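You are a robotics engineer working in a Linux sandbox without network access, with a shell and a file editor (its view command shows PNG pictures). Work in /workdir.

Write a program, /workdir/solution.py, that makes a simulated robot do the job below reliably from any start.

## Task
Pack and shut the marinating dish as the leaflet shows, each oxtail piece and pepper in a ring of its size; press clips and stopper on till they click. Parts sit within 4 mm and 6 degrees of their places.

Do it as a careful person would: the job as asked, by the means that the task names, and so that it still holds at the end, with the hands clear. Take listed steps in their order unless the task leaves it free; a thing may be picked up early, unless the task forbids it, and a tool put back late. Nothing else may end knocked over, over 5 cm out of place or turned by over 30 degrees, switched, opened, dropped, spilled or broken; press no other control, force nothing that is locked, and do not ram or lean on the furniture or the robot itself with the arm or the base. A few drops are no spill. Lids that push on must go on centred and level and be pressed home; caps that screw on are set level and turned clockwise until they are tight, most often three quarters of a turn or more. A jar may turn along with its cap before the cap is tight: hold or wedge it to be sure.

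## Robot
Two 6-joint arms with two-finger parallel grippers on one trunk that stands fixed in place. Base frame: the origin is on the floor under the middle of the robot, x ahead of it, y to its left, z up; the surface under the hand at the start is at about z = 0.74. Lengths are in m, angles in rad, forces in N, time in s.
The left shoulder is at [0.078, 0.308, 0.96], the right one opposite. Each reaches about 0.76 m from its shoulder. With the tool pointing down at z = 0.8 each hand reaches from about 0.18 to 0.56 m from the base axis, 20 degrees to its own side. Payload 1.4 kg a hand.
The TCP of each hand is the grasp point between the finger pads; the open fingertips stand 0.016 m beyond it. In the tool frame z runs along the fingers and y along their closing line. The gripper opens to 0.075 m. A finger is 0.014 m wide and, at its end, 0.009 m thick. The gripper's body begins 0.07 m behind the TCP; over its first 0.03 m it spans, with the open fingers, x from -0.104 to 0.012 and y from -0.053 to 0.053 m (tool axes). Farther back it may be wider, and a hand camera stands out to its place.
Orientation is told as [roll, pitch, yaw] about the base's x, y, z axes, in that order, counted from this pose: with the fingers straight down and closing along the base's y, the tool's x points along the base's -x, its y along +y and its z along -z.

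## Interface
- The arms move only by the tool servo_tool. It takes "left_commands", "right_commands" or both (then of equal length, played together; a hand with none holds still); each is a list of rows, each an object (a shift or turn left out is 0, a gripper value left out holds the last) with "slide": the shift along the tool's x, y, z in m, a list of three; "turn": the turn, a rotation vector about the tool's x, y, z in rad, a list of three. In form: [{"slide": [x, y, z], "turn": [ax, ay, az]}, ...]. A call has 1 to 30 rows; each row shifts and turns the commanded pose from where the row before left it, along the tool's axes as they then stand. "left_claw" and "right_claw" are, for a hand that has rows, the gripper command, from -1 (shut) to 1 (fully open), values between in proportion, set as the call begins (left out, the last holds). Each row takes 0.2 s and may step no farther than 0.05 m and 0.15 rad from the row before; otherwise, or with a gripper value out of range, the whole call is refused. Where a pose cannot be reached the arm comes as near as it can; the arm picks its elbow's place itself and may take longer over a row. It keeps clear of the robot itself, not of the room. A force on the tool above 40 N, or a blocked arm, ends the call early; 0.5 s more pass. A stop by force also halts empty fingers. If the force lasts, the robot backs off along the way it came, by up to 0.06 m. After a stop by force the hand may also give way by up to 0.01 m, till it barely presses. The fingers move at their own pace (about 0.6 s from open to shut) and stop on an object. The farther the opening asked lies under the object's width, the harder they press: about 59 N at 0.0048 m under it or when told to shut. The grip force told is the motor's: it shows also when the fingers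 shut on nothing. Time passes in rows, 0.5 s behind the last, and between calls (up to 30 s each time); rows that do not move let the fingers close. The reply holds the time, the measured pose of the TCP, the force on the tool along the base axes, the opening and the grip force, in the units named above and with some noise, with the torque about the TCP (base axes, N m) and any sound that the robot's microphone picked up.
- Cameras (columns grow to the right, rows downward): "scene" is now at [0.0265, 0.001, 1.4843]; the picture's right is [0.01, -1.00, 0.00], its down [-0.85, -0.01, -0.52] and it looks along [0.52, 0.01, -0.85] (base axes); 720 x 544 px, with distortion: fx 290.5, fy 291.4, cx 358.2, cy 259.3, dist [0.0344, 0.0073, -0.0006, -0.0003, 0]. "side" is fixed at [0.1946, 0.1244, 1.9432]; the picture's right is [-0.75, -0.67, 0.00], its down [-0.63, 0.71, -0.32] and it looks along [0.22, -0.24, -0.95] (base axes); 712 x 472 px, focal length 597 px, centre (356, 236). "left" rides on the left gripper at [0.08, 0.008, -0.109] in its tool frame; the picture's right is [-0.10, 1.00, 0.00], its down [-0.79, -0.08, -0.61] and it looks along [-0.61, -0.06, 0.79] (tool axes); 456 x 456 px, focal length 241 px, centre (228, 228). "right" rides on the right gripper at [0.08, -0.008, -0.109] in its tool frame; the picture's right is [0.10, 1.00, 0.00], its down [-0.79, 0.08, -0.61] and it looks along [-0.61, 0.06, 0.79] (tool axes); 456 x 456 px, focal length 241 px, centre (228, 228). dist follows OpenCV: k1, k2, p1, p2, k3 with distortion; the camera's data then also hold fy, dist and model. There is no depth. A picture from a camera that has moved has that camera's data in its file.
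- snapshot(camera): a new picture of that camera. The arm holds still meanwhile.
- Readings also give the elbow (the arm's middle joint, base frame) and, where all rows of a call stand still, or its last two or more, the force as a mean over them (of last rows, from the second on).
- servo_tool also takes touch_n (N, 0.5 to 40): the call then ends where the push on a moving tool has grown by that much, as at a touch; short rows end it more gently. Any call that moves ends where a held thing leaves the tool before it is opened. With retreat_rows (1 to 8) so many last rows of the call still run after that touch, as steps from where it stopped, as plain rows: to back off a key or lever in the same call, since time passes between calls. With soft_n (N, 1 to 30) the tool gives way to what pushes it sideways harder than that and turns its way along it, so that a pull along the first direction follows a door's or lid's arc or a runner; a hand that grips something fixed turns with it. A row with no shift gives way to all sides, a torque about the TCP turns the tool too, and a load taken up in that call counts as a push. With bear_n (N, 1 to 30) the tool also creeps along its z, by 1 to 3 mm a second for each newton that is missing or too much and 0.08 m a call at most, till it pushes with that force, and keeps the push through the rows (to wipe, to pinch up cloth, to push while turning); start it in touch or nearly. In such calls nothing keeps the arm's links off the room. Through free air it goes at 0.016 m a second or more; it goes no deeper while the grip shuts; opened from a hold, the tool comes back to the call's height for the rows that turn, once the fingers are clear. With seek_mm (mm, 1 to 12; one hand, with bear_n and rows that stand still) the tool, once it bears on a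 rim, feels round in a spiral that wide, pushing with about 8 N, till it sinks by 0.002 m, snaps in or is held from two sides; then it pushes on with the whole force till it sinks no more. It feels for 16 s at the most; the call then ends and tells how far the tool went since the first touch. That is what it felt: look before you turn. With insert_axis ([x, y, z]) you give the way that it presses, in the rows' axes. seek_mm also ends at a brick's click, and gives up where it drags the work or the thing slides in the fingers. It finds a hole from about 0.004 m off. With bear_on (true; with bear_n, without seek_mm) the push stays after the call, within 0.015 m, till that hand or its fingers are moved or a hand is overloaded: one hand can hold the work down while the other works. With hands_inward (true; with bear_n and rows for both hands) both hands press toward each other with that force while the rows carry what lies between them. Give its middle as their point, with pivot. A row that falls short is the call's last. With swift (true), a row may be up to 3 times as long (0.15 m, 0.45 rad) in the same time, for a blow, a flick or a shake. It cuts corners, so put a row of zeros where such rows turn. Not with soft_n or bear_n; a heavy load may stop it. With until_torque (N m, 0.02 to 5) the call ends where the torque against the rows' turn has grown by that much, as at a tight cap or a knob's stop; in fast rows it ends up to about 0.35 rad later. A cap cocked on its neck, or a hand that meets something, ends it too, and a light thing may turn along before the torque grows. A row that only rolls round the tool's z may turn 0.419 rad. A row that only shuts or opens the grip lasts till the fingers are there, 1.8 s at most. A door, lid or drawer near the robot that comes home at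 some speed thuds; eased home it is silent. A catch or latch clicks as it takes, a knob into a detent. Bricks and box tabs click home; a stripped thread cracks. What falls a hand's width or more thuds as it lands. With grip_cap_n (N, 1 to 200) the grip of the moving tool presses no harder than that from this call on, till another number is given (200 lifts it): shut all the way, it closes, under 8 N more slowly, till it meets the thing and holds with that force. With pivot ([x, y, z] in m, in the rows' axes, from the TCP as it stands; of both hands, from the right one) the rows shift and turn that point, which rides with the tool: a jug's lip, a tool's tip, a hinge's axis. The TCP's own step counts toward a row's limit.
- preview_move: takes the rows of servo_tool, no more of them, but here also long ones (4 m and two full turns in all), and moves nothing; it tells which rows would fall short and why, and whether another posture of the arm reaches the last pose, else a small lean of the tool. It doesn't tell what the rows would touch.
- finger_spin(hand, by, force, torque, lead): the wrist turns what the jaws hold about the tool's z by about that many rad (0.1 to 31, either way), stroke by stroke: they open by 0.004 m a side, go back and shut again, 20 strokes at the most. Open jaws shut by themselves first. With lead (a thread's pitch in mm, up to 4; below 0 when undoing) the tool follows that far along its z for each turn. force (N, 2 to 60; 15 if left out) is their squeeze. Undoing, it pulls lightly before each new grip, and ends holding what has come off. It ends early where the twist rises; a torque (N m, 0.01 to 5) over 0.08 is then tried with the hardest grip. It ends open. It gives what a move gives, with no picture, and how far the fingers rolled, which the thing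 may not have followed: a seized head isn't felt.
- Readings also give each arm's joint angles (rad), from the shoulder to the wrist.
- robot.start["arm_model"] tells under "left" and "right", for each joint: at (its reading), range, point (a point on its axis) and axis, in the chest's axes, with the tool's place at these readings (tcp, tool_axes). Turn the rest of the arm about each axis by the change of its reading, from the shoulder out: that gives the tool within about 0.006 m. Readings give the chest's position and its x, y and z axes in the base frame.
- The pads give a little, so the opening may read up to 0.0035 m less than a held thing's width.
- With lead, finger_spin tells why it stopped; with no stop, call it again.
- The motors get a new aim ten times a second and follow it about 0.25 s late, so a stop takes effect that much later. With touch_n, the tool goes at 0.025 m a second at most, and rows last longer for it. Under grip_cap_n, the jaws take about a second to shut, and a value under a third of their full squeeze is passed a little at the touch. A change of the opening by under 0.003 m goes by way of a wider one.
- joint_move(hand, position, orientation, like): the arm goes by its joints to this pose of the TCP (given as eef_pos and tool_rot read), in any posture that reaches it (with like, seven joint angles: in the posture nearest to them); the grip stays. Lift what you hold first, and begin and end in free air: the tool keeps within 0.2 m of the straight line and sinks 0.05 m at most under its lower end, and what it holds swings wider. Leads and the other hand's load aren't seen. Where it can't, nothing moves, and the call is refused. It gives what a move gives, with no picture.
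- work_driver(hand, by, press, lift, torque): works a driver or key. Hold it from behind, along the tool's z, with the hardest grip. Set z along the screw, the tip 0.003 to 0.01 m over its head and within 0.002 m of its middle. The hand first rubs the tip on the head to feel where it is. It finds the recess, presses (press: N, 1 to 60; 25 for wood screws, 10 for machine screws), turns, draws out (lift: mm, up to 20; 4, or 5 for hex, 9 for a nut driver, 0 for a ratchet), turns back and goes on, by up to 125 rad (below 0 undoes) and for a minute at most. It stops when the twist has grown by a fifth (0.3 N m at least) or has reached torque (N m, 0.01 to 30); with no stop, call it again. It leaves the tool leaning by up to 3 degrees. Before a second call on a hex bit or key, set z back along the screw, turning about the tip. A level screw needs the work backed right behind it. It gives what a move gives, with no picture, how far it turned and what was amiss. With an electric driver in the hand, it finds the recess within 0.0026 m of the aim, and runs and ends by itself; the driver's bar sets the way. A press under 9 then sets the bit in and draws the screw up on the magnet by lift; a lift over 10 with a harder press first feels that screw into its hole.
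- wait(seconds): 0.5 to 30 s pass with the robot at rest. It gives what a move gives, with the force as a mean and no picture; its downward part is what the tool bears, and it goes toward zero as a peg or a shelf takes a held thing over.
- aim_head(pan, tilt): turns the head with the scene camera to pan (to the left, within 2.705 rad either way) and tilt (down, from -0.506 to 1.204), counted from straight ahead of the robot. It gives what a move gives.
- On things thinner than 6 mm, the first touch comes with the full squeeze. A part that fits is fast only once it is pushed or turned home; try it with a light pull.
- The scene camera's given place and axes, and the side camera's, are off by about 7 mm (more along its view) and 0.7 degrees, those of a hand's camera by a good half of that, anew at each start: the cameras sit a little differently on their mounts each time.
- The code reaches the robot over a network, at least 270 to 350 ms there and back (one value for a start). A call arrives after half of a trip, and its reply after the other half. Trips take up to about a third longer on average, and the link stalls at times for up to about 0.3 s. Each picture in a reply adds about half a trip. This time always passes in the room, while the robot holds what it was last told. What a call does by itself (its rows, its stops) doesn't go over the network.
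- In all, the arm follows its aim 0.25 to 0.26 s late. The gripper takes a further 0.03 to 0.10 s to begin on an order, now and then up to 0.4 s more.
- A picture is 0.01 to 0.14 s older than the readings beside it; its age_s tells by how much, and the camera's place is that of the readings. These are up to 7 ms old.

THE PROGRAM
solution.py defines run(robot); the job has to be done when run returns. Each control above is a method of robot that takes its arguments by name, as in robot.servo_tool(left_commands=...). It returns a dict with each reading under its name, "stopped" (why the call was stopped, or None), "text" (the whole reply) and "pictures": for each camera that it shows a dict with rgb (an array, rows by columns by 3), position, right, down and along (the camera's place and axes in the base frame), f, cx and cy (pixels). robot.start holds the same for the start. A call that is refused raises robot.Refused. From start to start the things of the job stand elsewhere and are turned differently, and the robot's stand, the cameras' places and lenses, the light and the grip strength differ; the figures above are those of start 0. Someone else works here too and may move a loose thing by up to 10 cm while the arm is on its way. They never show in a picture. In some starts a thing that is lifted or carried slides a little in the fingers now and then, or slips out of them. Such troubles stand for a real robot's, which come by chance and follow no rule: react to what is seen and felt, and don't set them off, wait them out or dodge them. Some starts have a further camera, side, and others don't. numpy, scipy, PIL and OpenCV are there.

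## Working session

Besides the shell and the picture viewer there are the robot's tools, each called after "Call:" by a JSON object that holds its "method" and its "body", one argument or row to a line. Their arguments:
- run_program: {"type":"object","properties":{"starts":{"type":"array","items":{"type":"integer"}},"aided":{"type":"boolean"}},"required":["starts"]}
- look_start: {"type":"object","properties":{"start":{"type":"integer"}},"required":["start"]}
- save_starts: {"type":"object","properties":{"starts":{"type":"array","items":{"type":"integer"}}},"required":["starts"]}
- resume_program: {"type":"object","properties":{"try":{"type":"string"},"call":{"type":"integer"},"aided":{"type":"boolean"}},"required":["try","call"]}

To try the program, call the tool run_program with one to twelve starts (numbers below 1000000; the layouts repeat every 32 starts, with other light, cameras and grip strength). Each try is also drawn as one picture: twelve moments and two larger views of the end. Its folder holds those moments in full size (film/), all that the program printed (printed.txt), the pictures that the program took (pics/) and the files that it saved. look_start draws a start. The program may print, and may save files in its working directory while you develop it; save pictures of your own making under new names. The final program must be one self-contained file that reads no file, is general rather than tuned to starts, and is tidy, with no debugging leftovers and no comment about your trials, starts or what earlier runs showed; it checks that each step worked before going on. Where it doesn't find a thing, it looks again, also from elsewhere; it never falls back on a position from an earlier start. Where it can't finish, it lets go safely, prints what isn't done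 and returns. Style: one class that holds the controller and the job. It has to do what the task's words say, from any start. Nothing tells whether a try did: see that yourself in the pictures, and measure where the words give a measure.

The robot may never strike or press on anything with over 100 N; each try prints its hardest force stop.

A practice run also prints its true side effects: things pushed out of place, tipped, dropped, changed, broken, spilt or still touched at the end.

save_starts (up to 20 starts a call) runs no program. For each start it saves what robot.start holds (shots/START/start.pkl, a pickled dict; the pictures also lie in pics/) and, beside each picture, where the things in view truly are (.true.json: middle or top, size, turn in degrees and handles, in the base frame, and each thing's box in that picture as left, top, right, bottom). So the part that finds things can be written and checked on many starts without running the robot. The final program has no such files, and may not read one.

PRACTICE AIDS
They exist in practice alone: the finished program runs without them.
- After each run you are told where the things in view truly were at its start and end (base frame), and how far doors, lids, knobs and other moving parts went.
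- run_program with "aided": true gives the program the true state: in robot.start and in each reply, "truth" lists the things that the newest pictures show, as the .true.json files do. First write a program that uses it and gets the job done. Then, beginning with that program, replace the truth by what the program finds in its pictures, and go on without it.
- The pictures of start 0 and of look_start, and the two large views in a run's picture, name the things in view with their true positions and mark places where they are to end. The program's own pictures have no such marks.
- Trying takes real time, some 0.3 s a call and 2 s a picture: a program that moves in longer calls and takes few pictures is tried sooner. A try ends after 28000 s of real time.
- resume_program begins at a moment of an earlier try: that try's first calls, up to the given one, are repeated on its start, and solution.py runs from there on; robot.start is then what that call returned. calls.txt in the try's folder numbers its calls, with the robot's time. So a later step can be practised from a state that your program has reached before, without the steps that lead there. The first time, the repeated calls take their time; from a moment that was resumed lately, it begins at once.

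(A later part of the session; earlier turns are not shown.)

```bash
cd /workdir/dev; cat src/c_robot.py
```

```text
# ---------------------------------------------------------------- the controller and the job

@dataclass(eq=False)
class Thing:
    kind: Kind
    pose: np.ndarray
    size: float = 0.0               # of its patch, as long as a hand's camera has not told its kind
    seat: "Site" = None             # where it is in the dish, once it is there

    def blocks(self):
        return [Block(self.pose @ shift(x * MM, y * MM, (low + high) / 2 * MM),
                      np.array([half_x, half_y, (high - low) / 2]) * MM, corner * MM)
                for x, y, half_x, half_y, low, high, corner in self.kind.bulk]

    def hull(self):
        """Points round its bulk, in its own frame."""
        solids = [box(*bulk[:6]) if bulk[6] == 0 else lathe((bulk[2], bulk[4]), (bulk[2], bulk[5]), stretch=bulk[3] / bulk[2])[::2]
                  for bulk in self.kind.bulk]
        if self.kind in (RACK, LID):
            solids += [np.linspace(solids[0][a], solids[0][b], 9) for a, b in ((0, 2), (2, 6), (6, 4), (4, 0))]
        return np.vstack(solids)


@dataclass(eq=False)
class Site:
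    """A place to put a thing: on a host that it moves with, or on the table."""
    host: Thing
    offset: np.ndarray
    depth: float = 0.0              # how far the thing sinks in, from where it could first touch
    final: bool = False

    def pose(self):
        return self.host.pose @ self.offset if self.host else self.offset


@dataclass
class Carry:
    cost: float
    thing: Thing = None
    site: Site = None
    hand: str = None
    grip: Grip = None
    grasp: np.ndarray = None        # the tool in the thing's frame
    spin: np.ndarray = None         # the thing's turn on the site


@dataclass
class Arm:
    aim: np.ndarray                 # the commanded pose
    mount: np.ndarray               # the camera in the tool's frame, as given
    swing: float                    # the last reading of the first joint
    slack: float = 0.0              # where in its play that joint lies, from -1 to 1
    errors: np.ndarray = field(default_factory=lambda: USUAL_ERRORS.copy())
    calibrated: bool = False
    parked: bool = False
    holds: Thing = None
    in_hand: np.ndarray = None      # the held thing in the tool's frame
    held_gap: float = 0.0
    came_from: np.ndarray = None


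# An arm's errors: six joint offsets, a step of its base, a step of its camera, and the play of its first joint.
USUAL_ERRORS = np.r_[0, 0, 0, 0.02, np.zeros(14), 0.002]
ERROR_SPREAD = np.r_[0.012, 0.015, 0.015, 0.05, 0.04, 0.05, [0.012] * 3, 0.012, 0.015, 0.001, [0.006] * 3, [0.007] * 3, 0.001]
OPEN_TIPS = np.array([[6.8, -39, 13.5], [6.8, 39, 13.5]]) * MM
YAWS = np.arange(24) * 15 * DEG
TILTS = np.array([0, 8, 16, 23, 30, 36, 42]) * DEG
SPINS = turn(2, YAWS)
EASY = 6.0          # a carry that costs more is weighed against two easier ones
HOVER = 0.045
STICTION = 0.0015   # by how much the first joint trails its command
TRUNK = Block(shift(-0.13, 0, 0.365), np.array([0.3, 0.6, 0.5]))


class Setback(Exception):
    """A move did not go as planned; the step starts over with a fresh look."""


def camera_of(picture):
    pose = shift(*picture["position"])
    u, _, v = np.linalg.svd(np.c_[picture["right"], picture["down"], picture["along"]])
    pose[:3, :3] = u @ v
    return pose


def adjoint(pose):
    """Turns a small step in the axes of pose into the same step in the axes that pose is given in."""
    axes, (x, y, z) = pose[:3, :3], pose[:3, 3]
    return np.block([[axes, np.array([[0, -z, y], [z, 0, -x], [-y, x, 0]]) @ axes], [np.zeros((3, 3)), axes]])


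class DishPacker:
    def __init__(self, robot):
        self.robot = robot
        self.state = dict(robot.start)
        self.arms = {}
        for hand in SIDE:
            read = self.reading(hand)
            mount = np.linalg.solve(read, camera_of(robot.start["pictures"][hand]))
            self.arms[hand] = Arm(read, mount, inverse(hand, read)[0])
        self.things = []
        self.leaflets = []
        self.flanks = []
        self.heard = ""

    # ------------------------------------------------------------ where the hands truly are

    def call(self, name, **arguments):
        reply = getattr(self.robot, name)(**arguments)
        self.state.update(reply)
        self.heard += str(reply.get("heard", ""))
        for hand, arm in self.arms.items():
            swing = inverse(hand, self.reading(hand))[0]
            if abs(swing - arm.swing) > 0.0003:
                arm.slack, arm.swing = np.clip(arm.slack - (swing - arm.swing) / USUAL_ERRORS[18], -1, 1), swing
        return reply

    def reading(self, hand):
        roll, pitch, yaw = self.state[hand + "_tool_rot"]
        return upright(*self.state[hand + "_eef_pos"], yaw) @ turn(1, pitch) @ turn(0, roll) @ DOWN

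    def gap(self, hand):
        return self.state[hand + "_finger_gap"]

    @staticmethod
    def base(hand, errors):
        return shift(*SHOULDER[hand]) @ step(errors[6:12]) @ shift(*-SHOULDER[hand])

    def true_tool(self, hand, q, slack, errors):
        return self.base(hand, errors) @ forward(hand, q + errors[:6] + np.eye(6)[0] * slack * errors[18])

    def tool(self, hand):
        arm = self.arms[hand]
        return self.true_tool(hand, inverse(hand, self.reading(hand)), arm.slack, arm.errors)

    def joints(self, hand, poses):
        """The joint readings at which the tool truly has these poses."""
        arm = self.arms[hand]
        q = inverse(hand, np.linalg.inv(self.base(hand, arm.errors)) @ poses)
        return q - arm.errors[:6] - np.eye(6)[0] * arm.slack * arm.errors[18]

    def strain(self, hand, poses, spare=1.0):
        """A cost that grows toward the joints' limits and is infinite where the poses are out of reach."""
        q = self.joints(hand, poses)
        room = np.minimum(q - LOWEST, HIGHEST - q).min(-1) - 0.07 * spare
        bend = q[..., 2] + min(self.arms[hand].errors[2], 0) - CRANK - 0.05 - 0.2 * spare
        return np.where((room < 0) | (bend < 0), np.inf, np.exp(-np.abs(room) / 0.1) + np.exp(-np.abs(bend) / 0.2))

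    def room(self, hand, poses, gap, without=(), load=None):
        """How far the gripper at these poses, with the points of its load, keeps from everything else."""
        points = GRIPPER + GRIPPER_OPENS * gap
        points = points if load is None else np.vstack([points, load])
        points = points @ poses[:, :3, :3].transpose(0, 2, 1) + poses[:, None, :3, 3]
        blocks = self.leaflets + self.flanks + [b for thing in self.things if thing not in without for b in thing.blocks()]
        own = points[:, :len(GRIPPER)]
        own = np.minimum(np.linalg.norm(own[..., :2] - SHOULDER[hand][:2], axis=-1) - 0.09, TRUNK.distance(own)).min(1)
        return np.minimum(clearance(points, blocks), np.where(own > 0, np.inf, own - 0.01))

    # ------------------------------------------------------------ moving

    def drive(self, hand, aims, rest=1, gap=None, **options):
        """Command these poses, one a row, then rest; False if the move was cut short."""
        arm = self.arms[hand]
        twists = [between(a, b) for a, b in zip([arm.aim] + aims, aims)]
        rows = [{"slide": t[:3].tolist(), "turn": t[3:].tolist()} for t in twists] + [{}] * rest
        if gap is not None:
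            options[hand + "_claw"] = float(np.clip(2 * gap / WIDEST - 1, -1, 1))
        for first in range(0, len(rows), 30):
            reply = self.call("servo_tool", **{hand + "_commands": rows[first:first + 30]}, **options)
            if reply["stopped"] or "out of reach" in reply["text"] or "would meet" in reply["text"]:
                arm.aim = self.reading(hand)
                return False
        arm.aim = aims[-1] if aims else arm.aim
        return True

    def glide(self, hand, poses, pace=0.035, keep_lag=True, **options):
        """Lead the tool through these poses, starting and ending gently; pace is the longest row."""
        arm = self.arms[hand]
        now = inverse(hand, self.reading(hand))
        path = np.vstack([now, self.joints(hand, np.array(poses))])
        lag = inverse(hand, arm.aim) - now
        swing = path[-1, 0] - now[0]
        if abs(swing) > 0.0008:
            lag[0] = math.copysign(max(STICTION, lag[0] * np.sign(swing)), swing)
        marks = [forward(hand, q) for q in path]
        hops = np.array([between(a, b) for a, b in zip(marks, marks[1:])])
        rows = np.maximum(np.linalg.norm(hops[:, :3], axis=1) / pace, np.linalg.norm(hops[:, 3:], axis=1) / 0.125)
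        rows = np.r_[0, np.cumsum(rows + 1e-6)]
        count = math.ceil(rows[-1] + 1.5 * min(rows[-1], 1.5))
        speed = np.minimum(np.minimum(np.arange(count), np.arange(count)[::-1]) * 0.35 + 0.3, 1)
        share = np.cumsum(speed) / speed.sum()
        aims = [np.array([np.interp(s * rows[-1], rows, column) for column in path.T]) + lag * (1 if keep_lag else 1 - s)
                for s in share]
        arm.parked = False
        return self.drive(hand, [forward(hand, q) for q in aims], **options)

    def straight(self, hand, goal, pace=0.02, **options):
        start = self.tool(hand)
        twist = between(start, goal)
        count = int(np.linalg.norm(twist[:3]) / 0.01) + 1
        return self.glide(hand, [start @ step(twist * (k + 1) / count) for k in range(count)], pace, **options)

    def lower(self, hand, goal, heights):
        """Sink slowly to these heights over the goal; each stage takes out the miss of the one before."""
        for height in heights:
            if not self.straight(hand, shift(z=height) @ goal, 0.007):
                raise Setback("the " + hand + " hand met something on its way down")
        return (shift(z=-heights[-1]) @ self.tool(hand) - goal)[:3, 3]

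    def travel(self, hand, goal, gap=None):
        """Go to the goal through free air, in an arc about the shoulder that keeps a load level."""
        arm = self.arms[hand]

        def polar(pose):
            x, y, _ = pose[:3, 3] - SHOULDER[hand]
            yaw, pitch, roll = Rotation.from_matrix((pose @ DOWN)[:3, :3]).as_euler("ZYX")
            return np.array([math.atan2(y, x), math.hypot(x, y), pose[2, 3], wrap(yaw - math.atan2(y, x)), pitch, roll])

        def poses_through(keys):
            keys = np.vstack([np.linspace(a, b, 2 + int(np.abs((b - a) * (25, 70, 70, 9, 9, 9)).max()))[1:]
                              for a, b in zip(keys, keys[1:])])
            poses = turn(2, keys[:, 0] + keys[:, 3]) @ turn(1, keys[:, 4]) @ turn(0, keys[:, 5]) @ DOWN
            poses[:, :2, 3] = SHOULDER[hand][:2] + keys[:, 1:2] * np.c_[np.cos(keys[:, 0]), np.sin(keys[:, 0])]
            poses[:, 2, 3] = keys[:, 2]
            return poses

        def raised(key, height, radius):
            top = np.r_[key[0], np.clip(key[1], 0.3, radius), max(key[2], height), key[3:]]
            return [key, key + (top - key) * (0, 0.15, 0.6, 0, 0, 0), top]

        first, last = polar(self.tool(hand)), polar(goal)
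        load = apply(arm.in_hand, arm.holds.hull()) if arm.holds else None
        width = max(self.gap(hand), gap or 0)
        routes = [[first, last]] + [raised(first, height, radius) + raised(last, height, radius)[::-1]
                                    for radius in (0.7, 0.5, 0.44, 0.38, 0.32) for height in (0.86, 0.89, 0.93)]
        ends = self.room(hand, np.array([self.tool(hand), goal]), width, [arm.holds], load)
        best, most = None, -np.inf
        for keys in routes:
            poses = poses_through(keys)
            if np.isfinite(self.strain(hand, poses[1:-1], 0.0)).all():
                away = [np.linalg.norm(poses[:, :3, 3] - end[:3, 3], axis=1) for end in (self.tool(hand), goal)]
                wanted = np.minimum(np.minimum(ends[0] + 0.15 * away[0], ends[1] + 0.15 * away[1]) - 0.003, 0.024)
                spare = (self.room(hand, poses, width, [arm.holds], load) - wanted).min()
                if spare > most:
                    best, most = poses, spare
                if spare > 0:
                    break
        if best is None or most < -0.012:
            raise Setback("no free way for the " + hand + " hand")
        if not self.glide(hand, best, 0.03 if arm.holds else 0.042, keep_lag=False, gap=gap):
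            raise Setback("the " + hand + " hand was stopped on its way")

    def park(self, hand):
        if not self.arms[hand].parked:
            self.travel(hand, upright(*SHOULDER[hand], -SIDE[hand] * 95 * DEG) @ shift(0.3) @ DOWN)
            self.arms[hand].parked = True

    # ------------------------------------------------------------ looking with a hand

    def look(self, hand):
        arm = self.arms[hand]
        picture = self.robot.snapshot(camera=hand)["pictures"][hand]
        view = View(picture, None)
        view.joints, view.slack = inverse(hand, camera_of(picture) @ np.linalg.inv(arm.mount)), arm.slack
        view.tool = self.true_tool(hand, view.joints, view.slack, arm.errors)
        view.camera = view.tool @ arm.mount @ step(arm.errors[12:18])
        for side in (1, -1):
            finger = apply(view.tool, (FINGER + (0, self.gap(hand) / 2, 0)) * (1, side, 1))
            view.hide(finger[:8])
            view.hide(finger[4:])
        view.hidden[285:] = 1
        return view

    def viewpoints(self, hand, points, margin=0.03):
        """Tool poses from which the camera sees these points, and a cost for each."""
        arm = self.arms[hand]
        middle = points.mean(0)
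        mount = arm.mount @ step(arm.errors[12:18])
        x, y, _ = middle - SHOULDER[hand]
        yaw, tilt, roll, distance = (a.ravel() for a in np.meshgrid(
            np.arange(-105, 106, 15) * DEG, np.arange(-25, 36, 12) * DEG, np.array([-18, 0, 18]) * DEG,
            [0.17, 0.21, 0.25, 0.30, 0.36]))
        poses = turn(2, math.atan2(y, x) + yaw) @ turn(1, -tilt) @ turn(0, roll) @ DOWN
        ray = mount[:3, :3] @ (0, -0.44, 0.9)
        poses[:, :3, 3] = middle - (poses[:, :3, :3] @ (mount[:3, 3] + ray * distance[:, None])[..., None])[..., 0]
        cameras = poses @ mount
        local = (points - cameras[:, None, :3, 3]) @ cameras[:, :3, :3]
        right, down = local[..., 0] / local[..., 2], local[..., 1] / local[..., 2]
        in_view = ((np.abs(right) < 0.88) & (down > -0.88) & (down < -0.17) & (local[..., 2] > 0)).mean(1)
        slant = np.arccos(np.clip((cameras[:, 2, 3] - middle[2]) / distance, -1, 1))
        cost = 4 * (1 - in_view) + (slant / (40 * DEG)) ** 2 + distance / 0.12 + self.strain(hand, poses)
        keep = np.argsort(cost)[:min(500, np.isfinite(cost).sum())]
        if len(keep):
            load = apply(arm.in_hand, arm.holds.hull()) if arm.holds else None
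            keep = keep[self.room(hand, poses[keep], WIDEST, [arm.holds], load) > margin]
        if not len(keep):
            raise Setback("no place to look from")
        return poses[keep], cost[keep]

    def go_and_look(self, hand, points, unlike=(), margin=0.03):
        """Take a picture of these points, from a posture unlike those of the given views."""
        poses, cost = self.viewpoints(hand, points, margin)
        q = self.joints(hand, poses)
        cost = cost + 0.3 * np.abs(q - inverse(hand, self.reading(hand))).max(1)
        for view in unlike:
            cost = cost + 4 * np.exp(-np.linalg.norm((q - view.joints) * (2, 1, 1, 1.5, 2, 1), axis=1) ** 2 / 1.2)
        self.travel(hand, poses[cost.argmin()], None if self.arms[hand].holds else WIDEST)
        return self.look(hand)

    # ------------------------------------------------------------ learning an arm's errors

    def learn(self, hand, landmark, sights, tips):
        """Solve for the arm's errors from its sights of the landmark and of the fingertips."""
        arm = self.arms[hand]

        def misses(x):
            mount = arm.mount @ step(x[12:18])
            out = [(x[:19] - USUAL_ERRORS) / ERROR_SPREAD, x[19:] / (0.002, 0.002, 0.0005, 0.001, 0.001, 0.01)]
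            for q, slack, seen, whiten in sights:
                out.append(whiten @ between(self.true_tool(hand, q, slack, x) @ mount @ seen, landmark @ step(x[19:])))
            if tips is not None:
                local = apply(np.linalg.inv(mount), OPEN_TIPS)
                out.append((local[:, :2] / local[:, 2:] - tips).ravel() / 0.003)
            return np.concatenate(out)

        x = least_squares(misses, np.r_[arm.errors, np.zeros(6)], x_scale=0.01, loss="soft_l1", f_scale=2.5,
                          ftol=1e-4, max_nfev=12).x
        arm.errors = x[:19]
        return landmark @ step(x[19:])

    def rack_from_head(self):
        view, rack = self.survey(), self.one(RACK)
        guess, _ = search(RACK, view, rack.pose, 0.03, np.arange(-6, 7, 2) * DEG, 0.002)
        return fit(RACK, view, guess, [0.01, 0.01, 1e-4, 1e-4, 1e-4, 0.1], (3, 2, 2)).pose

    def calibrate(self, hand):
        """Look at the rack in several postures and at the fingertips, to learn where hand and camera truly are."""
        arm, landmark = self.arms[hand], self.rack_from_head()
        arm.errors, pose = USUAL_ERRORS.copy(), landmark
        views, sights, tips = [], [], None
        while len(sights) < 6:
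            if len(views) - len(sights) >= 4:
                raise Setback("the " + hand + " camera cannot make out the rack")
            view = self.go_and_look(hand, apply(pose, box(0, 0, 105, 65, PLATE, PLATE)), views, 0.03 if len(sights) > 1 else 0.045)
            views.append(view)
            guess, _ = search(RACK, view, pose, 0.05, np.arange(-12, 13, 3) * DEG, 0.005)
            sight = fit(RACK, view, guess, [0.02, 0.02, 0.02, 0.07, 0.07, 0.1], (16, 12, 8, 5, 3, 2, 2))
            if sight.holes < 8 or sight.support < 0.45:
                continue
            seen = np.linalg.solve(view.camera, sight.pose)
            wobble = adjoint(np.linalg.inv(seen)) * np.repeat([0.4 * MM, 0.12 * DEG], 3)
            spread = np.linalg.inv(sight.weight + np.eye(6)) + wobble @ wobble.T
            sights.append((view.joints, view.slack, seen, np.linalg.cholesky(np.linalg.inv(spread)).T))
            if len(sights) >= 5 and (pixels := fingertips([v.rgb for v in views])) is not None:
                tips = (pixels - view.centre) / view.focal
            pose = self.learn(hand, landmark, sights, tips)
        moved = between(landmark, self.rack_from_head())
        if np.linalg.norm(moved[:2]) > 0.004 or abs(moved[5]) > 2 * DEG:
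            arm.errors = USUAL_ERRORS.copy()
            raise Setback("the rack was moved while the " + hand + " hand looked at it")
        arm.calibrated = True
```

```bash
cd /workdir/dev; cat src/d_survey.py
```

```text
    # ------------------------------------------------------------ knowing where things are

    def all(self, *kinds):
        return [thing for thing in self.things if thing.kind in kinds]

    def loose(self, *kinds):
        return [thing for thing in self.all(*kinds) if not thing.seat]

    def one(self, kind):
        if not self.all(kind):
            raise Setback("the " + kind.name + " is not to be seen")
        return self.all(kind)[0]

    def update(self, thing, pose):
        """Note a thing's new pose; the dish and all that is in or on it move as one."""
        level = upright(pose[0, 3], pose[1, 3], thing.pose[2, 3], heading(pose))
        if thing.seat or thing.kind is DISH:
            change = level @ np.linalg.inv(upright(*thing.pose[:3, 3], heading(thing.pose)))
            for other in self.things:
                if other.seat or other.kind is DISH:
                    other.pose = change @ other.pose
        else:
            thing.pose = level

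    def grounds(self, kind):
        """What a thing of this kind may stand on, highest first: (pose, half length, half width)."""
        out = [(lid.pose @ shift(z=LID_TOP * MM), 0.125, 0.082) for lid in self.all(LID) if kind not in (LID, RACK, TRAY)]
        for dish in self.all(DISH):
            if kind in (LID, RACK):
                out.append((dish.pose @ shift(z=(RIM - 4) * MM), 0.125, 0.082))
            elif kind is not TRAY:
                out.append((dish.pose @ shift(z=(FLOOR + PLATE) * MM), 0.121, 0.078))
        return out + [(tray.pose @ shift(z=0.004), 0.115, 0.072) for tray in self.all(TRAY) if kind is not TRAY]

    def spot(self, view, kinds):
        """The things of these kinds that the picture shows, best first; those that are known stay as they are."""
        kind, height = kinds[-1], kinds[-1].patch[1] * MM
        dish = self.all(DISH)
        found = []
        for unlike, size, pose in patches(kind, view, TABLE):
            if kinds == OXTAIL:
                unlike = min(unlike, max(0.3, unlike - 0.35))
            pixel = view.pixels(pose[:3, 3] + (0, 0, height))
            if unlike > 0.6 or not -0.8 < pose[1, 3] < 0.58:
                continue
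            same = [thing for thing in self.all(*kinds)
                    if np.linalg.norm((view.on_level(pixel, thing.pose[2, 3] + height) - thing.pose[:3, 3])[:2]) < 0.024]
            for ground, half_x, half_y in self.grounds(kind):
                point = view.on_level(pixel, ground[2, 3] + height) - (0, 0, height)
                if (np.abs(apply(np.linalg.inv(ground), point)[:2]) < (half_x, half_y)).all():
                    pose = upright(*point, heading(pose))
                    break
            far = max(0.0, apart(pose, dish[0].pose) - 0.45) if dish else 0.0
            found.append((0.0, same[0]) if same else (unlike + 3 * far, Thing(kind, pose, size)))
        return [thing for _, thing in sorted(found, key=lambda entry: entry[0]) if not thing.seat]

    def restock(self, view, kinds, everywhere=True):
        """Bring the list of loose things of these kinds up to date; the head's picture shows nearly all of the table."""
        wanted = sum(COUNT[kind] for kind in kinds) - len(self.all(*kinds)) + len(self.loose(*kinds))
        if wanted:
            old, seen = self.loose(*kinds), self.spot(view, kinds)
            kept = list(dict.fromkeys(seen + old if everywhere else old + seen))[:wanted]
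            self.things = [thing for thing in self.things if thing not in old] + kept
            for thing in kept:
                if thing not in old and thing.kind in (LID, TRAY):
                    turns = np.arange(0, 180, 3) if thing.kind is LID else np.arange(-9, 10, 3)
                    guess, _ = search(thing.kind, view, thing.pose, 0.009, turns * DEG, 0.003)
                    thing.pose = fit(thing.kind, view, guess, [0.01, 0.01, 1e-4, 1e-4, 1e-4, 0.1], (3, 2)).pose
            self.rank_oxtail()

    def rank_oxtail(self):
        """Of the pieces whose size no hand has seen from close by, the smallest are taken for the small ones."""
        small = COUNT[SMALL] - sum(not thing.size for thing in self.all(SMALL))
        for rank, thing in enumerate(sorted((t for t in self.all(*OXTAIL) if t.size), key=lambda t: t.size)):
            thing.kind = SMALL if rank < small else LARGE

    def find_dish(self, view):
        clear = view.hidden.copy()
        for thing in self.loose(LID, TRAY):
            if thing.pose[2, 3] < TABLE + 0.03:
                view.hide(apply(thing.pose, thing.hull()))
        known = self.all(DISH)
        if known:
            guess, _ = search(DISH, view, known[0].pose, 0.16, np.arange(-40, 41, 5) * DEG, 0.008)
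        else:
            guess, _ = search(DISH, view, upright(0.42, -0.1, TABLE), 0.32, np.arange(0, 180, 7.5) * DEG, 0.012)
        guess, _ = search(DISH, view, guess, 0.012, np.arange(-6, 7, 2) * DEG, 0.002)
        sight = fit(DISH, view, guess, [0.01, 0.01, 1e-4, 1e-4, 1e-4, 0.1], (3, 2))
        view.hidden = clear
        if sight.support < 0.5:
            return
        if not known:
            self.things.append(Thing(DISH, sight.pose))
        elif apart(sight.pose, known[0].pose) > 0.014 or abs(wrap(heading(sight.pose) - heading(known[0].pose))) > 4 * DEG:
            self.update(known[0], sight.pose)

    def hide_leaflets(self, view):
        for block in self.leaflets:
            face = apply(block.pose, [(-0.05, y, z) for y in (-0.215, 0.215) for z in (-0.15, 0.15)])
            if view.local(face)[:, 2].min() > 0.02:
                view.hide(face)

    def survey(self):
        """Park both arms and see with the head's camera where everything is."""
        for hand in SIDE:
            self.park(hand)
        picture = self.robot.snapshot(camera="scene")["pictures"]["scene"]
        view = View(picture, camera_of(picture))
        self.leaflets = self.leaflets or [Block(shift(*foot) @ turn(1, 31 * DEG) @ shift(0.05, 0, 0.15), np.array([0.05, 0.21, 0.15]))
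                                          for foot in leaflet_feet(view)]
        self.hide_leaflets(view)
        first = not self.all(DISH)
        if not first:
            self.find_dish(view)
        for kind in (TRAY, RACK, LID):
            self.restock(view, (kind,))
        if first:
            self.find_dish(view)
        for kinds in ((PEPPER,), OXTAIL, (CLIP,), (STOPPER,)):
            self.restock(view, kinds)
        if self.things:
            span = np.vstack([apply(thing.pose, thing.hull()) for thing in self.things])[:, 1]
            self.flanks = [Block(shift(0.6, y, TABLE), np.array([0.42, 0.3, 0.11]))
                           for y in (max(span.max(), 0.3) + 0.42, min(span.min(), -0.5) - 0.42)]
        return view

    def scan(self, kinds):
        """Go over the table with the hands' cameras till all things of these kinds are found."""
        def missing():
            return len(self.all(*kinds)) < sum(COUNT[kind] for kind in kinds)

        if missing():
            self.survey()
        for x, y in ((x, y) for x in (0.19, 0.4, 0.6) for y in (-0.28, -0.08, -0.48, 0.12, 0.32)):
            hand = "right" if y < 0 else "left"
            if missing() and self.arms[hand].calibrated:
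                self.park(OTHER[hand])
                try:
                    view = self.go_and_look(hand, box(x / MM, y / MM, 60, 110, TABLE / MM, TABLE / MM))
                except Setback:
                    continue
                self.hide_leaflets(view)
                self.restock(view, kinds, everywhere=False)

    def locate(self, view, thing, span=0.024, free=False):
        """The thing's pose in a hand's picture, or None if it is not about where it should be."""
        kind, clear = thing.kind, view.hidden.copy()
        big = kind in (DISH, RACK, LID, TRAY)
        for other in self.things:
            held = any(arm.holds is other for arm in self.arms.values())
            covers = other.kind not in (DISH, LID, TRAY) and (held or big and other.seat and other.pose[2, 3] > thing.pose[2, 3] - 0.01)
            if other is not thing and covers and (held or other.kind is not RACK):
                view.hide(apply(other.pose, other.hull()))
        guess, _ = search(kind, view, thing.pose, span, np.linspace(-kind.swing, kind.swing, 7 if kind.swing else 1), 0.003)
        if big:
            spread = [0.01, 0.01, 0.012, 0.1, 0.1, 0.1] if free else [0.01, 0.01, 0.004, 0.01, 0.01, 0.1]
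        else:
            spread = [0.01, 0.01, 0.001, 0.005, 0.005, 0.3 if kind.swing else 1e-4]
        sight = fit(kind, view, guess, spread, (8, 6, 5, 3, 2, 2) if big else (6, 5, 3, 2))
        view.hidden = clear
        blur = np.sqrt(np.diag(np.linalg.inv(sight.weight + np.diag(np.power(spread, -2.0))))[:2]).max()
        return sight.pose if sight.support > 0.45 and sight.seen > (0.12 if big else 0.5) and blur < 0.002 else None

    def tell_size(self, view, thing):
        """From close by, the curry on a piece of oxtail tells whether it is small or large."""
        for _, size, pose in patches(LARGE, view, thing.pose[2, 3]):
            whole = view.shows(view.pixels(apply(pose, lathe((size / 2 / MM + 5, 32))))).all()
            if thing.size and whole and size > 0.025 and apart(pose, thing.pose) < 0.028:
                thing.kind, thing.pose, thing.size = LARGE if size > 0.041 else SMALL, pose, 0.0
                self.rank_oxtail()
```

```bash
cd /workdir/dev; cat src/e_job.py
```

```text
    # ------------------------------------------------------------ planning a carry

    @staticmethod
    def grasp(grip, yaw, tilt):
        """The tool's pose in the frame of the part."""
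        return shift(z=grip.height * MM) @ turn(2, yaw) @ turn(1, -tilt) @ DOWN @ shift(z=-PINCH)

    def rise(self, pose):
        """How far a thing must be lifted from this pose before it can be moved sideways."""
        dish = self.one(DISH).pose
        inside = (np.abs(between(dish, pose)[:2]) < (0.125, 0.082)).all()
        return max(HOVER, dish[2, 3] + RIM * MM + 0.02 - pose[2, 3]) if inside else HOVER

    def options(self, thing, pose, taking):
        """For each hand and grip, the cost of each turn (rows) and tilt (columns) of the hand at that pose."""
        tables = {}
        for hand in SIDE:
            for grip in thing.kind.grips:
                poses = pose @ self.grasp(grip, YAWS[:, None], TILTS[None])
                cost = self.strain(hand, poses) + self.strain(hand, shift(z=self.rise(pose)) @ poses, 0.6)
                cost = (cost + grip.cost) / 2 + (TILTS / (25 * DEG)) ** 2
                reached = np.isfinite(cost)
                if reached.any():
                    room = self.room(hand, poses[reached], min((grip.width + (16 if taking else 7)) * MM, WIDEST), [thing]) - MM
                    cost[reached] += np.where(room < 0, np.inf, 4 * np.exp(-np.abs(room) / 0.003))
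                    tables[hand, grip] = cost
        return tables

    def carries(self, thing, site, taking, leaving, turns=(0,)):
        """The cheapest carry for each turn of the thing at its source (rows) and on the site (columns)."""
        best = np.full((len(turns), 24), Carry(np.inf))
        for hand, grip in (key for key in taking if key in leaving):
            facing = np.array(grip.turns)
            cost = (taking[hand, grip][(facing + np.array(turns)[:, None]) % 24][:, None]
                    + leaving[hand, grip][(facing + np.arange(24)[:, None]) % 24][None]).reshape(len(turns), 24, -1)
            for row, col in np.argwhere(np.isfinite(cost.min(-1))):
                i, j = divmod(cost[row, col].argmin(), len(TILTS))
                if cost[row, col].min() < best[row, col].cost:
                    grasp = self.grasp(grip, YAWS[facing[i]], TILTS[j]) if len(turns) == 1 else None
                    best[row, col] = Carry(cost[row, col].min(), thing, site, hand, grip, grasp, SPINS[col])
        return best

    def resting_places(self, thing, takers, leavers):
        """Free places between the hands, each with the turns in which the thing fits there."""
        view, dish = self.survey(), self.one(DISH)
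        outline_ = apply(thing.pose, thing.hull() * 1.1)
        rim = thing.hull() * (1, 1, 0)
        rim = rim * (1 + 0.012 / np.linalg.norm(rim, axis=1, keepdims=True))
        places = []
        for colour, height in (("wood", TABLE), ("white", TABLE + 0.004)):
            free = view.chart(colour, height)
            if colour == "wood":
                own = view.on_level(view.pixels(outline_), height)[:, :2] - CHART[0, 0, :2]
                cv2.fillConvexPoly(free, cv2.convexHull(np.rint(own / CELL).astype(np.int32)), 1)
            else:
                free &= np.any([Block(tray.pose, np.array([0.108, 0.065, 1])).distance(CHART) < 0 for tray in self.all(TRAY)], 0)
            room = cv2.distanceTransform(cv2.medianBlur(free, 3), cv2.DIST_L2, 3) * CELL
            for row, col in np.argwhere(room[::8, ::8] > np.abs(rim[:, 1]).max() * 0.9) * 8:
                pose = shift(*CHART[row, col, :2], height)
                cells = np.rint(((rim @ SPINS[:, :3, :3].transpose(0, 2, 1))[..., 1::-1]) / CELL).astype(int) + (row, col)
                fits = (room[tuple(np.moveaxis(np.clip(cells, 0, np.array(room.shape) - 1), -1, 0))] > 0).all(1)
                if fits.any():
                    places.append((Site(None, pose), fits, 2 * math.exp(-room[row, col] / 0.03)))
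        if thing.kind is RACK:
            crosswise = np.abs(np.sin(YAWS)) > 0.85
            places += [(Site(dish, shift(x, 0, RIM * MM)), crosswise, 0.5) for x in (-0.03, 0.0, 0.03)]

        def effort(place):
            reach = {hand: np.linalg.norm(place[0].pose()[:2, 3] - SHOULDER[hand][:2]) for hand in SIDE}
            return place[2] + sum(min(((reach[hand] - 0.36) / 0.17) ** 2 for hand in hands) for hands in (takers, leavers))

        chosen = []
        for place in sorted(places, key=effort):
            if len(chosen) < 12 and all(place[0].host or apart(place[0].pose(), c[0].pose()) > 0.03 for c in chosen):
                chosen.append(place)
        return chosen

    def relay(self, thing, seat):
        """The first of two carries that bring the thing to its seat, with the cost of both."""
        taking, leaving = self.options(thing, thing.pose, True), self.options(thing, seat.pose(), False)
        takers, leavers = ({hand for (hand, _), cost in tables.items() if np.isfinite(cost).any()} for tables in (taking, leaving))
        best = Carry(np.inf)
        for site, fits, _ in self.resting_places(thing, takers, leavers) if takers and leavers else []:
            there = self.options(thing, site.pose(), True)
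            second = self.carries(thing, seat, there, leaving, ANY)
            for k, first in enumerate(self.carries(thing, site, taking, there)[0]):
                cost = first.cost + min(second[k, turn_].cost for turn_ in thing.kind.turns)
                if fits[k] and cost < best.cost:
                    best = replace(first, cost=cost)
        return best

    def plan(self, things, seats):
        """The next carry: of a fair match of things to seats the hardest first, and by way of a resting place if need be."""
        direct = np.empty((len(things), len(seats)), object)
        for i, thing in enumerate(things):
            taking = self.options(thing, thing.pose, True)
            for j, seat in enumerate(seats):
                carries = self.carries(thing, seat, taking, self.options(thing, seat.pose(), False))
                direct[i, j] = min(carries[0, list(thing.kind.turns)], key=lambda carry: carry.cost)
                if apart(thing.pose, seat.pose()) < 0.015 and np.isfinite(direct[i, j].cost):
                    return direct[i, j]
        costs = np.array([[min(carry.cost, 30.0) for carry in row] for row in direct])
        pairs = sorted(zip(*linear_sum_assignment(costs)), key=lambda pair: (costs[pair] > EASY, -costs[pair]))
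        for i, j in pairs:
            best = direct[i, j]
            if best.cost > EASY:
                relay = self.relay(things[i], seats[j])
                best = relay if relay.cost * 0.7 + 1.5 < best.cost else best
            if np.isfinite(best.cost):
                return best
        raise Setback("no hand can bring the " + things[0].kind.name + " to its place")

    # ------------------------------------------------------------ taking and putting

    def above(self, hand, pose, gap, least, without=()):
        """The lowest pose straight over this one that is in reach and well clear of everything."""
        poses = np.array([shift(z=least + extra) @ pose for extra in (0, 0.012, 0.024, 0.036)])
        poses = poses[:max(1, np.isfinite(self.strain(hand, poses, 0.5)).sum())]
        return poses[np.minimum(self.room(hand, poses, gap, without), 0.018).argmax()]

    def take(self, carry):
        """Pick the thing up; False if a close look shows it so changed that the carry must be planned anew."""
        hand, thing, arm = carry.hand, carry.thing, self.arms[carry.hand]
        kind, before, gap = thing.kind, thing.pose, min((carry.grip.width + 16) * MM, WIDEST)
        self.travel(hand, self.above(hand, before @ carry.grasp, gap, self.rise(before), [thing]), gap)
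        view = self.look(hand)
        if kind in OXTAIL:
            self.tell_size(view, thing)
        pose = self.locate(view, thing)
        if pose is None:
            self.things.remove(thing)
            raise Setback("the " + kind.name + " is not where it was seen")
        pose = pose @ turn(2, math.pi * round(wrap(heading(before) - heading(pose)) / math.pi))
        self.update(thing, pose)
        for other in self.things:
            if other is not thing and not other.seat and min(b.distance(pose[:3, 3]) for b in other.blocks()) < 0.07:
                if (seen := self.locate(view, other, 0.018)) is not None:
                    self.update(other, seen)
        turned = wrap(heading(pose) - heading(before))
        if kind in OXTAIL and abs(turned) < (15 * DEG if kind is LARGE else 1.0):
            carry.grasp, carry.spin, turned = turn(2, -turned) @ carry.grasp, carry.spin @ turn(2, turned), 0.0
        goal = shift(z=pose[2, 3] - thing.pose[2, 3]) @ thing.pose @ carry.grasp
        if (thing.kind is not kind or apart(pose, before) > 0.014 or abs(turned) > 12 * DEG
                or not np.isfinite(self.strain(hand, goal, 0.4)) or self.room(hand, goal[None], gap, [thing])[0] < 0):
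            return False
        if self.lower(hand, goal, (0.036, 0.013, 0))[2] > 0.006:
            raise Setback("the hand does not get down to the " + kind.name)
        self.drive(hand, [], 3, gap=0, grip_cap_n=kind.force)
        if not -9 < self.gap(hand) / MM - carry.grip.width < 6:
            raise Setback("the fingers have not got the " + kind.name)
        arm.holds, arm.held_gap, arm.came_from = thing, self.gap(hand), self.tool(hand)
        arm.in_hand = np.linalg.solve(self.tool(hand), goal @ np.linalg.inv(carry.grasp))
        arm.in_hand[1, 3] = 0.0
        if not self.straight(hand, shift(z=self.rise(before) + 0.005) @ self.tool(hand)):
            raise Setback("the " + kind.name + " did not come up")
        return True

    def check_hold(self, hand, view):
        """See how the held thing lies in the fingers now."""
        arm = self.arms[hand]
        thing, kind = arm.holds, arm.holds.kind
        if self.gap(hand) < arm.held_gap - 0.006:
            raise Setback("the " + kind.name + " has slipped out")
        guess = view.tool @ arm.in_hand
        along = guess[:3, :3].T @ view.tool[:3, :3]
        tips = 0.05 if kind in (RACK, LID, CLIP) else 0.005
        spread = np.kron(np.eye(2), along) @ np.diag([0.004, 0.0012, 0.002, tips / 3, tips, tips / 2])
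        start, _ = search(kind, view, guess, 0.006, [0], 0.002)
        sight = fit(kind, view, guess, spread @ spread.T, (6, 5, 3, 2, 2), start)
        if sight.support > 0.4:
            arm.in_hand = np.linalg.solve(view.tool, sight.pose)
        thing.pose = view.tool @ arm.in_hand

    def take_aim(self, carry, peek=False):
        """Look at the held thing and at its host; return the tool's pose that has the thing on its site."""
        hand, host, arm = carry.hand, carry.site.host, self.arms[carry.hand]
        view = self.look(hand)
        self.check_hold(hand, view)
        site = carry.site.pose()
        if host:
            if peek:
                view = self.peek(hand, view, host)
            pose = self.locate(view, host)
            if pose is None:
                raise Setback("the " + host.kind.name + " is not where it was seen")
            self.update(host, pose)
            site = pose @ carry.site.offset
            site = upright(*site[:3, 3], heading(site)) if carry.thing.kind not in (RACK, LID) else site
        goal = site @ carry.spin @ np.linalg.inv(arm.in_hand)
        if carry.thing.kind.turns == ANY:
            goal = view.tool.copy()
            goal[:3, 3] += site[:3, 3] - (view.tool @ arm.in_hand)[:3, 3]
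        return goal

    def peek(self, hand, view, host):
        """Step aside, so that the held thing does not hide its host from the camera."""
        arm = self.arms[hand]
        view.hide(apply(arm.holds.pose, arm.holds.hull()))
        marks = apply(host.pose, np.array([(x, y, RIM) for x, y in fourfold(125, 82) + fourfold(153, 38) + fourfold(60, 82)]) * MM)
        steps = np.array([(r * math.cos(a), r * math.sin(a), 0.01) for r in (0.07, 0.11) for a in YAWS[::2]])
        poses = np.array([shift(*s) @ view.tool for s in steps])
        cost = self.strain(hand, poses, 0.6) - view.shows(view.pixels(marks - steps[:, None])).sum(1) + 10 * np.linalg.norm(steps, axis=1)
        cost[self.room(hand, poses, self.gap(hand), [arm.holds], apply(arm.in_hand, arm.holds.hull())) < 0.012] = np.inf
        if np.isfinite(cost.min()) and not self.straight(hand, poses[cost.argmin()]):
            raise Setback("the " + hand + " hand was stopped on its way")
        view = self.look(hand)
        self.check_hold(hand, view)
        return view

    def press(self, hand, force, seek=None):
        """Press straight down, feeling round for the way in if asked, then take the push off again."""
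        down = {"insert_axis": (-self.tool(hand)[2, :3]).tolist()}
        self.drive(hand, [], 6, bear_n=force, **down, **({"seek_mm": seek} if seek else {}))
        self.drive(hand, [], 6, bear_n=2, **down)
        self.arms[hand].aim = self.reading(hand)

    def release(self, hand):
        arm = self.arms[hand]
        thing, arm.holds = arm.holds, None
        thing.pose = self.tool(hand) @ arm.in_hand
        self.drive(hand, [], 3, gap=arm.held_gap + 0.01)
        self.straight(hand, shift(z=self.rise(thing.pose)) @ self.tool(hand), keep_lag=False)

    def put(self, carry):
        hand, site, arm, kind = carry.hand, carry.site, self.arms[carry.hand], carry.thing.kind
        goal = site.pose() @ carry.spin @ np.linalg.inv(arm.in_hand)
        self.travel(hand, shift(z=self.rise(site.pose()) + 0.004) @ goal)
        goal = self.take_aim(carry, peek=kind in (RACK, LID))
        if kind in (RACK, LID):
            self.straight(hand, shift(z=self.rise(site.pose())) @ goal)
        if not site.final:
            self.lower(hand, goal, (0.015, -0.003))
        elif kind in FOOD:
            self.lower(hand, goal, (site.depth + 0.005, 0.015))
            self.lower(hand, self.take_aim(carry), (0.011, -0.003))
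        elif kind in (RACK, LID):
            self.lower(hand, goal, (site.depth + 0.016, site.depth + 0.005))
            if self.lower(hand, goal, (site.depth - 0.012,))[2] > 0.006 or kind is LID:
                self.press(hand, 15 if kind is LID else 5, 5)
            if kind is RACK:
                self.lower(hand, goal, (0.012, -0.003))
        else:
            self.click(carry, goal)
        self.release(hand)

    def click(self, carry, goal):
        """Lead a clip or the stopper in by sight, and press till it clicks."""
        hand, depth = carry.hand, carry.site.depth
        for _ in range(4):
            self.heard = ""
            for _ in range(3):
                self.lower(hand, goal, (depth + 0.016, depth + 0.006))
                goal = self.take_aim(carry)
                if apart(goal, self.tool(hand)) < 0.0012:
                    break
            self.lower(hand, goal, (depth - 0.005,))
            self.press(hand, 25, 4)
            if "snap" in self.heard or "click" in self.heard:
                return
            self.straight(hand, shift(z=depth + 0.025) @ goal)
        raise Setback("the " + carry.thing.kind.name + " does not click")

    def confirm(self, carry):
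        """Look where the thing has come to rest; it counts as done only if that is its seat."""
        hand, thing, site, kind = carry.hand, carry.thing, carry.site, carry.thing.kind
        thing.pose = site.pose() @ carry.spin
        if not site.final:
            return
        if kind in (RACK, LID):
            view = self.go_and_look(hand, apply(site.host.pose, box(0, 0, 125, 82, RIM, RIM)))
        else:
            view = self.look(hand)
        host = self.locate(view, site.host)
        if host is None:
            view = self.go_and_look(hand, apply(site.host.pose, site.host.hull()))
            host = self.locate(view, site.host)
        if host is None:
            raise Setback("the " + site.host.kind.name + " is not where it was seen")
        self.update(site.host, host)
        thing.pose = host @ site.offset @ carry.spin
        pose = self.locate(view, thing, 0.015, free=True)
        if pose is None:
            self.things.remove(thing)
            raise Setback("the " + kind.name + " is not where it was put")
        miss = between(host @ site.offset @ carry.spin, pose)
        thing.pose = site.pose() @ carry.spin @ step(miss)
        if self.sits(kind, miss):
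            thing.seat = site

    @staticmethod
    def sits(kind, miss):
        off, tilt = np.linalg.norm(miss[:2]), np.linalg.norm(miss[3:5])
        if kind in (CLIP, STOPPER):
            return True
        if kind in FOOD:
            return off < 0.0028
        return off < 0.003 and tilt < 1.4 * DEG and miss[2] < 0.0035 and abs(miss[5]) < 3 * DEG

    # ------------------------------------------------------------ the job

    def let_go(self):
        """Free both hands: what is still held goes back to where it came from."""
        for hand, arm in self.arms.items():
            if arm.holds and self.gap(hand) < arm.held_gap - 0.006:
                self.things.remove(arm.holds)
                arm.holds = None
            if not arm.holds and self.gap(hand) < WIDEST - 0.012:
                self.drive(hand, [], 3, gap=self.gap(hand) + 0.01)
            if self.tool(hand)[2, 3] < 0.86:
                self.straight(hand, shift(z=min(0.07, 0.87 - self.tool(hand)[2, 3])) @ self.tool(hand))
            if arm.holds:
                self.travel(hand, shift(z=self.rise(arm.came_from @ arm.in_hand)) @ arm.came_from)
                self.lower(hand, arm.came_from, (0.015, -0.002))
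                self.release(hand)

    def advance(self, kind, host, offsets, depth):
        """Make one move toward filling these seats; True once they are all filled."""
        filled = [thing.seat.offset for thing in self.all(kind) if thing.seat]
        if len(filled) == len(offsets):
            return True
        self.scan(OXTAIL if kind in OXTAIL else (kind,))
        self.one(kind)
        for hand, arm in self.arms.items():
            if not arm.calibrated and (hand == "left" or kind is not RACK):
                self.calibrate(hand)
        seats = [Site(self.one(host), offset, depth, True) for offset in offsets if not any(offset is f for f in filled)]
        if not self.loose(kind):
            raise Setback("a " + kind.name + " is not to be seen")
        carry = self.plan(self.loose(kind), seats)
        if not self.arms[carry.hand].calibrated:
            self.calibrate(carry.hand)
            return False
        self.park(OTHER[carry.hand])
        if self.take(carry):
            self.put(carry)
            self.confirm(carry)
        return False

    def work(self, kind, host, offsets, depth):
        """Fill these seats; after a setback, free the hands, look afresh and go on. True if it worked."""
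        setbacks, troubled = 0, False
        for _ in range(6 + 8 * len(offsets)):
            try:
                if troubled:
                    self.let_go()
                    self.survey()
                    troubled = False
                if self.advance(kind, host, offsets, depth):
                    return True
            except Setback as setback:
                print("Trying again:", setback)
                setbacks, troubled = setbacks + 1, True
                if setbacks > 4 + len(offsets):
                    break
        return False

    def run(self):
        self.call("aim_head", pan=-0.12, tilt=1.0)
        self.survey()
        left = [kind.name for kind, _, _, _ in STEPS]
        for kind, host, offsets, depth in STEPS:
            if not self.work(kind, host, offsets, depth):
                break
            left.remove(kind.name)
        self.let_go()
        for hand in SIDE:
            self.park(hand)
        print("Not done: " + ", ".join(left) if left else "The dish is packed and shut.")


def run(robot):
    DishPacker(robot).run()
```

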